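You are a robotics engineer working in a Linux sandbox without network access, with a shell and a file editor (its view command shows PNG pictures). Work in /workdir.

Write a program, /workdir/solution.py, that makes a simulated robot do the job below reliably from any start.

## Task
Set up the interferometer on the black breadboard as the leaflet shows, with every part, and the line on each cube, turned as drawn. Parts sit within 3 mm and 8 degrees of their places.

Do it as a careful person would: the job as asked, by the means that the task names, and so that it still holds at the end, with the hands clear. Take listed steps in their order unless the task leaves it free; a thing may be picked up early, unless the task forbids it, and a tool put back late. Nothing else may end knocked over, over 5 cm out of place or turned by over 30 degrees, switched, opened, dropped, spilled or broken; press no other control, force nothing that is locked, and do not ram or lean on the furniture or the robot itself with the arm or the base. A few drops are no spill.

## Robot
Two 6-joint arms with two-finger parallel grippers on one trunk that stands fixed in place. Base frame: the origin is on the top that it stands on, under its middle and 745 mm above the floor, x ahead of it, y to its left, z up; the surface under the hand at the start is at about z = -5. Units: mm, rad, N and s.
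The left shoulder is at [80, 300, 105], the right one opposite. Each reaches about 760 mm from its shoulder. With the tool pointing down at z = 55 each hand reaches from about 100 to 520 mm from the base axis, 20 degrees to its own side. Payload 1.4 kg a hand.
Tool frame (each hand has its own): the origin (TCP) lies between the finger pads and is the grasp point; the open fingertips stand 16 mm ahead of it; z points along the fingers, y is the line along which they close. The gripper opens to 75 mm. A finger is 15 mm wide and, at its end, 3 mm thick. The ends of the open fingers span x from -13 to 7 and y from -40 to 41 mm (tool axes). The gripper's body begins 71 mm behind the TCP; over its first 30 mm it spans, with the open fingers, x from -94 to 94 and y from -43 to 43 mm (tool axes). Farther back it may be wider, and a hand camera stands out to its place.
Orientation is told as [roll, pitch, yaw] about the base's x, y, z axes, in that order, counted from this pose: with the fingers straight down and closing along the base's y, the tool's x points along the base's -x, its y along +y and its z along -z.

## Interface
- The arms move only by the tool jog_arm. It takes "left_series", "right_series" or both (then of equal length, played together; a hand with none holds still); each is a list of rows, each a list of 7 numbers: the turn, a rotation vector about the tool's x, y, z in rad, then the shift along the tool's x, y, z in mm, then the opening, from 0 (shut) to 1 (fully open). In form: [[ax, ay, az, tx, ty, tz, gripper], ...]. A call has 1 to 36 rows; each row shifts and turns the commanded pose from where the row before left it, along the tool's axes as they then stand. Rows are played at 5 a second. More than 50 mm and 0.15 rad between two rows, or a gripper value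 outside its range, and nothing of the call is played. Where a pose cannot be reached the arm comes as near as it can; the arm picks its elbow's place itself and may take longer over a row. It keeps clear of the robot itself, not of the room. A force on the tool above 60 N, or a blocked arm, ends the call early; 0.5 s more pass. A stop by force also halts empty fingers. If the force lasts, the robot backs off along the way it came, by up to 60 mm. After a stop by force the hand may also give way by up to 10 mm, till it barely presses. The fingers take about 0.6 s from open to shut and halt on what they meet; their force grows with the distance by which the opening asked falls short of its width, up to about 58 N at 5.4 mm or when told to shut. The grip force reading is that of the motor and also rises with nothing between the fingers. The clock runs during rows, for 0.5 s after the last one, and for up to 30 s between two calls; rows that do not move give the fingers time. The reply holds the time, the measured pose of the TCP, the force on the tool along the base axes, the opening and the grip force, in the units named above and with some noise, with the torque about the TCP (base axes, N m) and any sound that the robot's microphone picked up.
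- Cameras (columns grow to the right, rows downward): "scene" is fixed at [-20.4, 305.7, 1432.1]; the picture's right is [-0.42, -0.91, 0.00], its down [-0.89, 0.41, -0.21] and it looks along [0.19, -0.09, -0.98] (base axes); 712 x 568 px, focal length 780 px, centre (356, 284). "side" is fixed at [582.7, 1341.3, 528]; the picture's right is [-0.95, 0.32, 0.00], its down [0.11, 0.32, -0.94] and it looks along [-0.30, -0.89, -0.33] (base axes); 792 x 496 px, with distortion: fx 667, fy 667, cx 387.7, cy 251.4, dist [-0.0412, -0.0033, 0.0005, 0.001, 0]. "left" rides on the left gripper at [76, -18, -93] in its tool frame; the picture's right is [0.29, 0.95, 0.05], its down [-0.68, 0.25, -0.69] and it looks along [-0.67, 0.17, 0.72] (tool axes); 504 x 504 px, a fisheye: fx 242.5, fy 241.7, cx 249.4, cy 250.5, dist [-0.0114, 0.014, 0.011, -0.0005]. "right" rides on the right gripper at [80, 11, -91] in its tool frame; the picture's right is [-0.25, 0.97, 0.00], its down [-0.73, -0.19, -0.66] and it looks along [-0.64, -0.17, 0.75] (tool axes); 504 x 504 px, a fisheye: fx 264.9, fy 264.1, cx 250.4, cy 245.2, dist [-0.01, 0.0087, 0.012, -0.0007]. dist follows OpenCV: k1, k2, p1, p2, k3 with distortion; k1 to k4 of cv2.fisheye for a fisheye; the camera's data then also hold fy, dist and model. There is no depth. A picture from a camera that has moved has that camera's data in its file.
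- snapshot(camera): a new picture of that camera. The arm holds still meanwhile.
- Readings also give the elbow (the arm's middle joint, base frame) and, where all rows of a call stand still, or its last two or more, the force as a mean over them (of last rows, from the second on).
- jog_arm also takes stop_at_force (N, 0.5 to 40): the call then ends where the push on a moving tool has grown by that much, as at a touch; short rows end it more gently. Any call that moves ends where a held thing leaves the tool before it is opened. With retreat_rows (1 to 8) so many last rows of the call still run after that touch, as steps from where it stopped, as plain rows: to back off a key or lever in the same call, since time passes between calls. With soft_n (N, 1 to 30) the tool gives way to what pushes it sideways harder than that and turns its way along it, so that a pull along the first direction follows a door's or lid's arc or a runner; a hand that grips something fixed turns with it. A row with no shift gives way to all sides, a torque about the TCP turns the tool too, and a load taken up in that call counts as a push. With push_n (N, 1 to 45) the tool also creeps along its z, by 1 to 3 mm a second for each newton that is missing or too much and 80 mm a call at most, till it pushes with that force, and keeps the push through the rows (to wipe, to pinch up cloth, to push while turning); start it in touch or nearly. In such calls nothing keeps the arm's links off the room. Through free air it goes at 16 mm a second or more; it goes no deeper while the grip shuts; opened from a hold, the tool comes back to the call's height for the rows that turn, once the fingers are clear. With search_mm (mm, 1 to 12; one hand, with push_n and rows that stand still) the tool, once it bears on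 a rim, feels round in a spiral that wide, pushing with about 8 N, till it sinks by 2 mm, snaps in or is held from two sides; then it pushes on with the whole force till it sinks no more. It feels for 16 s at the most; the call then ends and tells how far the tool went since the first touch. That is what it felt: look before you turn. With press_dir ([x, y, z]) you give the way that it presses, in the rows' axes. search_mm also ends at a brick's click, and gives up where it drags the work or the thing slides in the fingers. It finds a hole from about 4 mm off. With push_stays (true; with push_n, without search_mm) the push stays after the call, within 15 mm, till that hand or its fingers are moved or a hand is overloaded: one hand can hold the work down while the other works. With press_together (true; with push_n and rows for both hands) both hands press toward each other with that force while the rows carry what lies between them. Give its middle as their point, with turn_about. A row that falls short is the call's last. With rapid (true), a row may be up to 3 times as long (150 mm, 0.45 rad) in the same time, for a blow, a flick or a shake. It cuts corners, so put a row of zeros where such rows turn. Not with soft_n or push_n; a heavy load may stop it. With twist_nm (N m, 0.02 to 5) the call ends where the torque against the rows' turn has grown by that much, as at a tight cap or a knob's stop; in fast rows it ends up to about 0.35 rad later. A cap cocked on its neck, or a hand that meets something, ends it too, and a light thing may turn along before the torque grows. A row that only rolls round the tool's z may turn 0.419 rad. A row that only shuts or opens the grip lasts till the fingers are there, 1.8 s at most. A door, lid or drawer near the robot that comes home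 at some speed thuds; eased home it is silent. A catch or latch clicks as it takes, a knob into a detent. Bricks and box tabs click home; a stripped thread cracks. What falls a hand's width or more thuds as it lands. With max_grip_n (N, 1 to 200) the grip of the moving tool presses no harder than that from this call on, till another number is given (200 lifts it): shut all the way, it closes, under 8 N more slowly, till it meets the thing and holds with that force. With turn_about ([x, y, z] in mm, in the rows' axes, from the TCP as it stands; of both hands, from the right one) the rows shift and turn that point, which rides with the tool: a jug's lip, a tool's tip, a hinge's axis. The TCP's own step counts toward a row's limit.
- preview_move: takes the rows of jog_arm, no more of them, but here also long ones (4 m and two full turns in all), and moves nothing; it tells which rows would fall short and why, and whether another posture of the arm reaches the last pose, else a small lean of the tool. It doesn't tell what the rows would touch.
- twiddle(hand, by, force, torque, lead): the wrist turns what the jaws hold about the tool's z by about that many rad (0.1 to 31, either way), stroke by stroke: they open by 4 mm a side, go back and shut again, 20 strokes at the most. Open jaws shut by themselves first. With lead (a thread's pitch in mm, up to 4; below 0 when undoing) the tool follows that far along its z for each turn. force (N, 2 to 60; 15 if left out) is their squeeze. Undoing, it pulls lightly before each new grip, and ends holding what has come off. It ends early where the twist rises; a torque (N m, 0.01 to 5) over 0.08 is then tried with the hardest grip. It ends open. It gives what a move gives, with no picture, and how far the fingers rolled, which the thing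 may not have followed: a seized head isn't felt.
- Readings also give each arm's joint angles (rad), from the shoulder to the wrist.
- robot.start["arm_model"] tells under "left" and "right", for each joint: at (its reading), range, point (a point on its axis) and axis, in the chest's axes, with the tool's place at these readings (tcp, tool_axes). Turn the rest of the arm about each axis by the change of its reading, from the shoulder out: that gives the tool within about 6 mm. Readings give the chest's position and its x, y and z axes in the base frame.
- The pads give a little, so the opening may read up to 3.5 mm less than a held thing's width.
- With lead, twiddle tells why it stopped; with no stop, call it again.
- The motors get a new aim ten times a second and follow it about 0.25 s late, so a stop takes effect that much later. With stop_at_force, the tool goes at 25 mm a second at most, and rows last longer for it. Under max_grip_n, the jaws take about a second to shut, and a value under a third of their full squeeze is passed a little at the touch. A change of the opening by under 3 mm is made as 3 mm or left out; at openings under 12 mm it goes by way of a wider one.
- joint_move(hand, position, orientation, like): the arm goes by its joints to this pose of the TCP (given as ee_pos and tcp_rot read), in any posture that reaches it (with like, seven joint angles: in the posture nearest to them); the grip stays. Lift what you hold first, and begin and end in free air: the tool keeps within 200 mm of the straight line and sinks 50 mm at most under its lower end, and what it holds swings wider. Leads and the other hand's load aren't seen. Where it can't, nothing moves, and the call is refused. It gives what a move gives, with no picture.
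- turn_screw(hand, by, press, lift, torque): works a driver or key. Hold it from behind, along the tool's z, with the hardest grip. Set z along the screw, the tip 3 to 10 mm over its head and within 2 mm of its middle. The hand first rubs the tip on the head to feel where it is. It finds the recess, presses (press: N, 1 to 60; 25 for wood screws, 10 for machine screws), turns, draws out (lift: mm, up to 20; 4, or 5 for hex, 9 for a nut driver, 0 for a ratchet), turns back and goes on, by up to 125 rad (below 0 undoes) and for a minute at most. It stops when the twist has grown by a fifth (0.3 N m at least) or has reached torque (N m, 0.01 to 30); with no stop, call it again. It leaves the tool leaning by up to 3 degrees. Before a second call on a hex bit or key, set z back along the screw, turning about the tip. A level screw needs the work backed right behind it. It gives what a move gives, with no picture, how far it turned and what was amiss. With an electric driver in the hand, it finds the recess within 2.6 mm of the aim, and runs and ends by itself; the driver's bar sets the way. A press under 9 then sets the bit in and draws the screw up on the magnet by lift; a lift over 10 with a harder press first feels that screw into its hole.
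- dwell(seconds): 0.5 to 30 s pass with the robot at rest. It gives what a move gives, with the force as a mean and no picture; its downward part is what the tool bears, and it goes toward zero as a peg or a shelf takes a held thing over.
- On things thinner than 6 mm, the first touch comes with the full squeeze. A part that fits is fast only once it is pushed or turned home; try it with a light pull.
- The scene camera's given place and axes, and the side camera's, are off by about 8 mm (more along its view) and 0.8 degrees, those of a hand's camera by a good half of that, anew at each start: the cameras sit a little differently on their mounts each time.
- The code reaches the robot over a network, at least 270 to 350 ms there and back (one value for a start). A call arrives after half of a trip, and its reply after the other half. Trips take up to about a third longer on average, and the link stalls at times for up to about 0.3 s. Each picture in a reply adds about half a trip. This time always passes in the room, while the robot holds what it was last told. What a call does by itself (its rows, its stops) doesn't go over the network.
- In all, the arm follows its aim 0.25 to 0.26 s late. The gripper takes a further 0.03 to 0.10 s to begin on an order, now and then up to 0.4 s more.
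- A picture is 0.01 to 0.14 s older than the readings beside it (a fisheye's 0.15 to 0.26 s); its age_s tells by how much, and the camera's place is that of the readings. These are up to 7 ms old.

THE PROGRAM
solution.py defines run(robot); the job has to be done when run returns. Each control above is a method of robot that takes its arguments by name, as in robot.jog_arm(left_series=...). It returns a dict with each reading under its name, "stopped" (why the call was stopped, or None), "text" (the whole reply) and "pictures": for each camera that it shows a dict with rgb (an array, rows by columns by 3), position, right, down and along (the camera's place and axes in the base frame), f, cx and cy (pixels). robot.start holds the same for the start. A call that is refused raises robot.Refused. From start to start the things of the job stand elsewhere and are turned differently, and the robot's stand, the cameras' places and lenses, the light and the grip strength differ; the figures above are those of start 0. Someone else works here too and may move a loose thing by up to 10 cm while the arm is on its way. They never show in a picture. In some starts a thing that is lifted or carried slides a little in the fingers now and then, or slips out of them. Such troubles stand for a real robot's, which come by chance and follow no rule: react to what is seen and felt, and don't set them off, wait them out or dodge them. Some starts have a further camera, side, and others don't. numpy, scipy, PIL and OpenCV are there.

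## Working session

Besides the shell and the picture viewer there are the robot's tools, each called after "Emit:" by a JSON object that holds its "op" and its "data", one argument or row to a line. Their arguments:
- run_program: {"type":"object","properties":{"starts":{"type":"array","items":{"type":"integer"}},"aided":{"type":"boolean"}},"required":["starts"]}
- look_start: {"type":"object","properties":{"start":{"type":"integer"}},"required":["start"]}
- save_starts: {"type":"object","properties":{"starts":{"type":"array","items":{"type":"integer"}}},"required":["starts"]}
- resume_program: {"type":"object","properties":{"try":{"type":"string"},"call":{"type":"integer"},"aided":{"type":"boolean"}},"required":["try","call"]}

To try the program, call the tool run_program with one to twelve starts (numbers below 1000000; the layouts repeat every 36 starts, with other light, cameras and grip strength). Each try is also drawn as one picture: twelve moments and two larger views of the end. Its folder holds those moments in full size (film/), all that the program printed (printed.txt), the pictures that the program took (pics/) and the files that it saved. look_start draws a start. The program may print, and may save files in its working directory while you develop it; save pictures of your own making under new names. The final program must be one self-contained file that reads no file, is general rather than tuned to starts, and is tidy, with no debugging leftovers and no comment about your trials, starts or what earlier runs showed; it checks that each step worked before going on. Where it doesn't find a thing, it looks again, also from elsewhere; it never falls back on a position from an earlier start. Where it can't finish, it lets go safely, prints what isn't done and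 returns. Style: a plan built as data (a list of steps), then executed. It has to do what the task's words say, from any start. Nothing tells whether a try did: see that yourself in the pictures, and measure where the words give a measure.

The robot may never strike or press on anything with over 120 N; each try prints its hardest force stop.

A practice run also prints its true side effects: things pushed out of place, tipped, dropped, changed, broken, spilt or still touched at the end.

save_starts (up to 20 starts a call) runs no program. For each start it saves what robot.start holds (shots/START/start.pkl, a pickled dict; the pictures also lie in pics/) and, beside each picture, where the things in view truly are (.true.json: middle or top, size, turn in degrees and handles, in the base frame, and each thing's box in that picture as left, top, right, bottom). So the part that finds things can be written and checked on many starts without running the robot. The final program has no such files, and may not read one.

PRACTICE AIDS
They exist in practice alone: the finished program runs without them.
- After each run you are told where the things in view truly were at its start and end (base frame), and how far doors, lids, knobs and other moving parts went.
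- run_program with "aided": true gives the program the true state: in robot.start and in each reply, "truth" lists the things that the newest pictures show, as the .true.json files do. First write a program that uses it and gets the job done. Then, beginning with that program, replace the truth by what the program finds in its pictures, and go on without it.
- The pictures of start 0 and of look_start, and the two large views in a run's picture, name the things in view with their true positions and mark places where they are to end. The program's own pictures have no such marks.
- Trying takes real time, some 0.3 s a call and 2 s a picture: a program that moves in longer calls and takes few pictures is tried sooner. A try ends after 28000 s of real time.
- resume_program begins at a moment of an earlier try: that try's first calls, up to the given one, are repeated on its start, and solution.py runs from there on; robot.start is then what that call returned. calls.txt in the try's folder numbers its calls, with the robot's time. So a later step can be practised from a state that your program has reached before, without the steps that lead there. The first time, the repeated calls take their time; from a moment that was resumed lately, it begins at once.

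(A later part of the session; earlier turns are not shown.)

```bash
cd /workdir && wc -l src/*.py && cat build.sh devtail.py ed.py brief.sh && ls
```

```text
   95 src/a_geometry.py
  132 src/b_shapes.py
   47 src/b_shapes_kit.py
   98 src/c_kinematics.py
   36 src/c_kinematics_hand.py
  143 src/d_camera.py
  186 src/e_board.py
  108 src/f_match.py
   89 src/g_room.py
  120 src/g_search.py
  223 src/h_arm.py
  274 src/i_bench.py
   83 src/j_route.py
  153 src/k_carry.py
  111 src/l_plan.py
 1898 total
#!/bin/bash
# lib.py = all modules; solution.py = lib + optional dev tail
cd /workdir; cat src/*.py > lib.py
if [ -n "$1" ]; then cat lib.py recorder.py "$@" > solution.py; else cp lib.py solution.py; fi


import time,traceback,sys,resource
np.set_printoptions(precision=2,suppress=True,linewidth=190)
def show(T): x=nudge_of(T);return np.r_[x[:3]/DEG,x[3:]]
ROB=[None];DUMP=[];LOG=[];_print=print
def log(*a):
    def f(x):
        if isinstance(x,str): return x
        x=np.asarray(x,float)
        if x.shape==(4,4): x=show(x)
        return '['+' '.join(f'{v:.1f}' for v in x)+']' if x.size>1 else f'{x.item():.2f}'
    LOG.append(' '.join([str(len(ROB[0].log)-1),*map(f,a)]));open('log.txt','a').write(LOG[-1]+'\n')
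def print(*a): log('!!',*a)
def pics_of(views):
    return [(v.index,v.T) for v in views]
_init=View.__init__
def _vi(s,*a): _init(s,*a);s.index=len(ROB[0].log)-1;s.covered=a[2] if len(a)>2 else ()
View.__init__=_vi
def dumping(name):
    old=globals()[name]
    def f(kind,size,views,*a):
        r=old(kind,size,views,*a);DUMP.append(dict(f=name,i=len(ROB[0].log)-1,kind=kind.name,size=size,views=[(v.index,v.T,v.covered) for v in (views if isinstance(views,list) else [views])],args=a,fit=r,board=JOB[0].bench.board,tools={x.hand:x.tool for x in JOB[0].bench.arms}));return r
    globals()[name]=f
for _n in ('fit_held','fit_near','fit_tumbled'): dumping(_n)
JOB=[None];_ji=Job.__init__
def _j(s,r): JOB[0]=s;_ji(s,r)
Job.__init__=_j
_run=run
def run(robot):
    ROB[0]=robot=Rec(robot)
    try: _run(robot)
    except Exception: print(traceback.format_exc())
    b=JOB[0].bench
    pickle.dump(dict(dump=DUMP,board=b.board,size=b.size,scene=b.scene_pose,errors={a.hand:a.model.errors for a in b.arms},parts=[(p.kind.name,p.pose) for p in b.parts]),open('dump.pkl','wb'))
    log('cpu',time.process_time(),'MB',resource.getrusage(0).ru_maxrss/1e3)
    robot.save();_print(LOG[-2][:200],LOG[-1])
import re
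def sub(f,a,b):
    p='/workdir/src/'+f if not f.startswith('/') else f;s=open(p).read();assert s.count(a)==1,(f,s.count(a),a);open(p,'w').write(s.replace(a,b))
def fn(f,name,new):
    """replace def/class block"""
    p='/workdir/src/'+f;L=open(p).read().split('\n')
    ix=[i for i,l in enumerate(L) if re.match(rf'\s*(def|class) {name}\b',l)];assert len(ix)==1,(name,ix);i=ix[0]
    ind=len(L[i])-len(L[i].lstrip());j=i+1
    while j<len(L) and (not L[j].strip() or len(L[j])-len(L[j].lstrip())>ind): j+=1
    k=j
    while not L[j-1].strip(): j-=1
    if new: L[i:j]=new.strip('\n').split('\n')
    else: L[i:k]=[]
    open(p,'w').write('\n'.join(L))
#!/bin/bash
for d in "$@"; do echo "--- $d"; grep -E '==|MISS|!!|cpu|Error|Trouble|NoWay' runs/$d/log.txt | awk '{ if ($2=="MISS") {m++} else { if (m) printf " MISSx" m; m=0; if ($2=="==") {sub(/\[.*/,""); n=split($0,w," "); printf " | %s %s%s %s %s/%d", w[1], w[3], (n>8?"-h":""), substr(w[n-4],1,1), w[n-3], w[n-1]} else printf "\n%s\n", substr($0,1,150)} }' | grep -v '^$' | uniq -c | sed 's/^ *1 //'; done
afit.py
b
bfit.py
boards.pkl
brief.sh
build.sh
cam.py
crops.py
dev.py
devtail.py
dimfit.py
e2.py
e3.py
e4.py
e5.py
e6.py
e7.py
e8.py
e9.py
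ed.py
kin.py
lf.py
lib.py
lib016.py
pics
recorder.py
res.pkl
runs
sg20.pkl
sg24.pkl
shots
solution.py
src
src_010
src_015
src_016
start0
t1.py
t10.py
t11.py
t12.py
t13.py
t14.py
t15.py
t16.py
t17.py
t18.py
t19.py
t2.py
t20.py
t21.py
t22.py
t23.py
t24.py
t25.py
t26.py
t27.py
t28.py
t29.py
t3.py
t30.py
t31.py
t32.py
t33.py
t34.py
t35.py
t36.py
t37.py
t4.py
t40.py
t41.py
t42.py
t43.py
t44.py
t45.py
t46.py
t47.py
t48.py
t49.py
t5.py
t50.py
t51.py
t52.py
t53.py
t54.py
t6.py
t7.py
t8.py
t9.py
tab.py
tr.py
v
vw.py
w20.pkl
w24.pkl
world.py
```

```bash
cd /workdir && cat src/a_geometry.py src/b_shapes.py src/b_shapes_kit.py
```

```text
"""Set up the two path interferometer on the breadboard, as its leaflet shows.

The arms and cameras are calibrated on the breadboard's grid of holes. The parts are found
by fitting their shapes to the pictures. Then each step of PLAN carries one part to its seat.
Units: mm, rad, N. Poses are 4 x 4 matrices in the base frame unless said otherwise.
"""
import copy
import itertools
from collections import Counter, namedtuple
from functools import cached_property, lru_cache

import cv2
import numpy as np
from numpy.linalg import inv, norm
from scipy import ndimage
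from scipy.optimize import least_squares
from scipy.spatial import ConvexHull, KDTree
from scipy.spatial.transform import Rotation

# ---------------------------------------------------------------- geometry

DEG = np.pi / 180
EX, EY, EZ = np.eye(3)


def pose(turn=(0, 0, 0), at=(0, 0, 0)):
    """Pose, or array of poses, from rotation vectors and positions."""
    turn, at = np.broadcast_arrays(np.asarray(turn, float), np.asarray(at, float))
    T = np.zeros(turn.shape[:-1] + (4, 4))
    R = Rotation.from_rotvec(turn.reshape(-1, 3).copy()).as_matrix()
    T[..., :3, :3] = R.reshape(turn.shape[:-1] + (3, 3))
    T[..., :3, 3] = at
    T[..., 3, 3] = 1
    return T


def spin(axis, angle):
    return pose(np.multiply.outer(angle, axis))


def shift(x=0, y=0, z=0):
    return pose(at=np.stack(np.broadcast_arrays(x, y, z), -1))


def upright(at, yaw):
    return pose(np.multiply.outer(yaw, EZ), at)


def turn_of(T):
    R = T[..., :3, :3]
    return Rotation.from_matrix(R.reshape(-1, 3, 3)).as_rotvec().reshape(R.shape[:-1])


def nudge(x):
    return pose(x[..., :3], x[..., 3:])


def nudge_of(T):
    return np.concatenate([turn_of(T), T[..., :3, 3]], -1)


def yaw_of(T):
    return np.arctan2(T[..., 1, 0], T[..., 0, 0])


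def lean_of(T):
    return np.arccos(np.clip(T[..., 2, 2], -1, 1))


def apply(T, points):
    """Points (n x 3, or a single one) moved by one pose or by each of an array of poses."""
    points = np.asarray(points, float)
    if points.ndim == 1:
        return T[..., :3, :3] @ points + T[..., :3, 3]
    return points @ np.swapaxes(T[..., :3, :3], -1, -2) + T[..., None, :3, 3]


def about(point, T):
    """The motion T, made about a point instead of the origin."""
    return pose(at=point) @ T @ pose(at=-np.asarray(point, float))


def unit(v):
    return v / (norm(v, axis=-1, keepdims=True) + 1e-12)


def wrap(angle, period=2 * np.pi):
    return (angle + period / 2) % period - period / 2


def grid(*ranges):
    """All combinations of the given values, one to a row."""
    return np.stack(np.meshgrid(*ranges, indexing="ij"), -1).reshape(-1, len(ranges)).astype(float)


# ---------------------------------------------------------------- shapes

def spaced(low, high, gap):
    count = max(1, int(round((high - low) / gap)))
    return low + (np.arange(count) + 0.5) * (high - low) / count


class Solid:
    """A box or, with round=True, a cylinder about its own z; it is a cavity if paint is None."""

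    def __init__(self, T, half, paint, round=False, detail=1):
        self.T, self.half, self.paint, self.round, self.detail = T, np.array(half, float), paint, round, detail

    def distance(self, points):
        p = np.abs((points - self.T[:3, 3]) @ self.T[:3, :3])
        x, y, z = p[..., 0] - self.half[0], p[..., 1] - self.half[1], p[..., 2] - self.half[2]
        if self.round:
            x, y = np.hypot(p[..., 0], p[..., 1]) - self.half[0], -np.inf
        outside = np.sqrt(np.maximum(x, 0) ** 2 + np.maximum(y, 0) ** 2 + np.maximum(z, 0) ** 2)
        return outside + np.minimum(np.maximum(np.maximum(x, y), z), 0)

    def placed(self, pieces):
        points = np.vstack([p for p, _ in pieces])
        directions = np.vstack([np.broadcast_to(d, p.shape) for p, d in pieces])
        return apply(self.T, points), directions @ self.T[:3, :3].T

    def ring(self, gap):
        angle = spaced(0, 2 * np.pi, min(gap / self.half[0], 0.8))
        return np.c_[np.cos(angle), np.sin(angle), 0 * angle]

    def edges(self, gap):
        """Points on the sharp edges, with the edges' directions."""
        ends = [[-h, h] if h > 0.4 else [0] for h in self.half]
        if self.round:
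            ring = self.ring(gap / self.detail)
            return self.placed([(ring * self.half[0] + z * EZ, np.cross(EZ, ring)) for z in ends[2]])
        return self.placed([(grid(*ends[:i], spaced(-h, h, gap), *ends[i + 1:]), np.eye(3)[i])
                            for i, h in enumerate(self.half) if h > 1.6])

    def outline(self, eye, gap):
        """The same for a cylinder's two sides, as seen from the eye."""
        towards = apply(inv(self.T), eye)
        spread = np.arccos(min(1, self.half[0] / (norm(towards[:2]) + 1e-9)))
        along = np.outer(spaced(-self.half[2], self.half[2], gap), EZ)
        angles = np.arctan2(towards[1], towards[0]) + np.array([-spread, spread])
        return self.placed([(along + apply(spin(EZ, a), EX * self.half[0]), EZ) for a in angles])

    def faces(self, gap):
        """Points on the faces, with their outward normals."""
        spans = [spaced(-h, h, gap) for h in self.half]
        flats = [(grid(*spans[:i], [side * h], *spans[i + 1:]), side * np.eye(3)[i])
                 for i, h in enumerate(self.half) for side in (-1, 1)]
        if not self.round:
            return self.placed(flats)
        ring = self.ring(gap)
        return self.placed([(p[norm(p[:, :2], axis=1) < self.half[0] - 1], n) for p, n in flats[4:]]
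                           + [(ring * self.half[0] + z * EZ, ring) for z in spans[2]])


def box(x, y, z, paint, turn=(0, 0, 0)):
    """Each extent is a (low, high) pair or, if it is centred, a length."""
    spans = np.array([s if np.ndim(s) else (-s / 2, s / 2) for s in (x, y, z)], float)
    return Solid(pose(turn) @ pose(at=spans.mean(1)), np.ptp(spans, axis=1) / 2, paint)


def barrel(x, radius, paint, y=0, z=70):
    half = [radius, radius, np.ptp(x) / 2]
    return Solid(pose(EY * np.pi / 2, [np.mean(x), y, z]), half, paint, round=True)


def pillar(z, radius, paint, detail=1):
    return Solid(shift(z=np.mean(z)), [radius, radius, np.ptp(z) / 2], paint, round=True, detail=detail)


class Shape:
    """A thing made of solids, with sample points on its edges and faces."""

    def __init__(self, *solids, gap=3.5):
        self.solids, self.gap = solids, gap
        points, along = (np.vstack(c) for c in zip(*[s.edges(gap) for s in solids]))
        keep = np.abs(self.distance(points)) < 0.2
        self.edge_points, self.edge_along = points[keep], along[keep]
        faces = [(*s.faces(1.2 * gap), s.paint) for s in solids if s.paint]
        points = np.vstack([p for p, _, _ in faces])
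        normals = np.vstack([n for _, n, _ in faces])
        paints = np.concatenate([[paint] * len(p) for p, _, paint in faces])
        keep = (self.distance(points + 0.3 * normals) > 0.2) & (self.distance(points - 0.1 * normals) < 0)
        self.skin, self.normals, self.paints = points[keep], normals[keep], paints[keep]
        self.outlines = [s.edges(6)[0] for s in solids if s.paint]
        self.low, self.high = self.edge_points.min(0), self.edge_points.max(0)
        self.middle = (self.low + self.high) / 2
        self.radius = norm(self.high - self.low) / 2

    def distance(self, points):
        """Signed distance from the surface; a cavity cuts the solids listed before it."""
        d = np.inf
        for solid in self.solids:
            d = np.minimum(d, solid.distance(points)) if solid.paint else np.maximum(d, -solid.distance(points))
        return d

    @cached_property
    def lying_poses(self):
        """The poses in which the shape lies firmly on level ground, about the origin."""
        points, weight, poses = np.vstack(self.outlines), self.skin.mean(0), []
        for *normal, _ in sorted(ConvexHull(points - weight).equations, key=lambda plane: -plane[3]):
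            T = pose(Rotation.align_vectors(-EZ, normal)[0].as_rotvec()) @ pose(at=-weight)
            corners = apply(T, points)
            height = -corners[:, 2].min()
            support = cv2.convexHull(np.float32(corners[corners[:, 2] < 2 - height, :2]))
            if cv2.pointPolygonTest(support, (0, 0), True) > 0.45 * height and all(P[2, :3] @ normal > -0.9 for P in poses):
                poses.append(shift(z=height) @ T)
        return np.array(poses)

    def hides(self, points, eye):
        """Which points on or near the shape it hides from the eye."""
        steps = np.geomspace(1.2, 2 * self.radius, 16)
        return self.distance(points[:, None] + unit(eye - points)[:, None] * steps[:, None]).min(1) < -0.12

    @lru_cache(maxsize=6000)
    def seen_from(self, *eye):
        """Visible edge points, their directions, and the visible face points by their paint."""
        eye = np.array(eye)
        sides = [s.outline(eye, self.gap) for s in self.solids if s.round and s.paint]
        points = np.vstack([self.edge_points] + [p for p, _ in sides])
        along = np.vstack([self.edge_along] + [a for _, a in sides])
        edge = ~self.hides(points, eye) & (np.abs(np.sum(unit(eye - points) * along, 1)) < 0.95)
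        face = np.sum(unit(eye - self.skin) * self.normals, 1) > 0.3
        face[face] = ~self.hides(self.skin[face], eye)
        return points[edge], along[edge], {paint: self.skin[face & (self.paints == paint)]
                                           for paint in np.unique(self.paints[face])}


# The kit at nominal size. Each part's origin is under its foot and its x is its optical axis.
POST_RADIUS = 6.0


def post(top):
    return pillar((0, top), POST_RADIUS, "steel", detail=3)


SHAPES = {
    "laser": Shape(post(52), box(21.1, 25.2, (51.4, 84.6), "black"), barrel((-26.5, 20.5), 8.4, "red"),
                   barrel((20.5, 28.5), 6, "brass"), box((-8, 5), 4, (84.6, 85), "yellow")),
    "lens": Shape(post(53), barrel((-5, 5), 17.6, "blue"), barrel((-5, 5), 11.7, None)),
    "mirror": Shape(post(53), box((-5.6, 2.5), 35, (52.5, 87.5), "black"),
                    box((4.7, 9.1), 34.8, (52.6, 87.4), "black"), barrel((9.1, 11.1), 12.6, "steel"),
                    barrel((-16.5, -5.6), 4.5, "brass", 11, 81), barrel((-16.5, -5.6), 4.5, "brass", -11, 59)),
    "trap": Shape(post(58), barrel((-14.6, 10.7), 14, "black"), barrel((10.7, 17), 14.3, "yellow"),
                  barrel((9, 17), 7.8, None)),
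    "platform": Shape(post(52), box(34.4, 34.4, (51.2, 57.3), "alloy"),
                      box(34.4, 34.4, (57.3, 63), "alloy"), box(27, 27, (57.3, 63), None)),
    "plate holder": Shape(post(47), box(14.6, 44.6, (46.2, 50), "green"),
                          box(14.6, 44.6, (50, 60.9), "green"), box(7, 37.2, (50, 60.9), None)),
    "screen": Shape(post(45), box(12, 21.4, (44.4, 51.4), "black"), box(4, 47.8, (50.4, 93.7), "card")),
    "cube": Shape(box(24.9, 24.9, (0, 25.3), "glass"), box(24.6, 24.6, (25.3, 25.5), "white"),
                  box(29.5, 3.2, (25.5, 25.7), "ink", EZ * 45 * DEG), gap=2.8),
    "plate": Shape(box(5.8, 35.4, (0, 45.8), "orange"), barrel((-2.9, 2.9), 9.5, None, z=20)),
}

# A way to grip a part: along which of its axes, how wide it is there, where, and how unwelcome that is.
Pinch = namedtuple("Pinch", "axis width centre price")
# A patch of paint that gives a part away: its centre and radius, and how near it comes to the part's axis.
Mark = namedtuple("Mark", "paint centre radius reach")
# A kind of part; it looks the same after a turn by its period.
Kind = namedtuple("Kind", "name shape period count mark pinches")
KINDS = {name: Kind(name, SHAPES[name], period * DEG, count, Mark(*mark), [Pinch(*pinch) for pinch in pinches])
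         for name, period, count, mark, *pinches in [
    ("laser", 360, 1, ("red", (-5, 0, 70), 20, 18), ("y", 26, (0, 0, 70), 0), ("x", 56, (1, 0, 70), 4)),
    ("lens", 180, 1, ("blue", (0, 0, 70), 17, 14), ("x", 10, (0, 0, 76), 0), ("y", 36, (0, 0, 70), 4)),
    ("mirror", 360, 2, ("black", (0, 0, 71), 17, 9), ("y", 36, (1, 0, 72), 0), ("x", 28, (-2.7, 4, 76), 14)),
    ("trap", 360, 1, ("yellow", (14, 0, 70), 13, 17), ("x", 32, (1, 0, 70), 0), ("y", 28, (0, 0, 70), 4)),
    ("platform", 90, 2, ("alloy", (0, 0, 58), 17, 8), ("y", 35, (0, 0, 57), 0), ("x", 35, (0, 0, 57), 0)),
    ("plate holder", 180, 1, ("green", (0, 0, 54), 17, 6), ("x", 15, (0, 0, 54), 0), ("y", 45, (0, 0, 54), 1)),
    ("screen", 180, 1, ("card", (0, 0, 73), 20, 5), ("x", 4, (0, 0, 72), 0), ("y", 48, (0, 0, 72), 14)),
    ("cube", 180, 2, ("alloy", (0, 0, 25), 10, 5), ("y", 25, (0, 0, 18), 0), ("x", 25, (0, 0, 18), 0)),
    ("plate", 180, 1, ("orange", (0, 0, 24), 19, 11), ("x", 6, (0, 0, 37), 0), ("y", 36, (0, 0, 35), 2)),
]}
```

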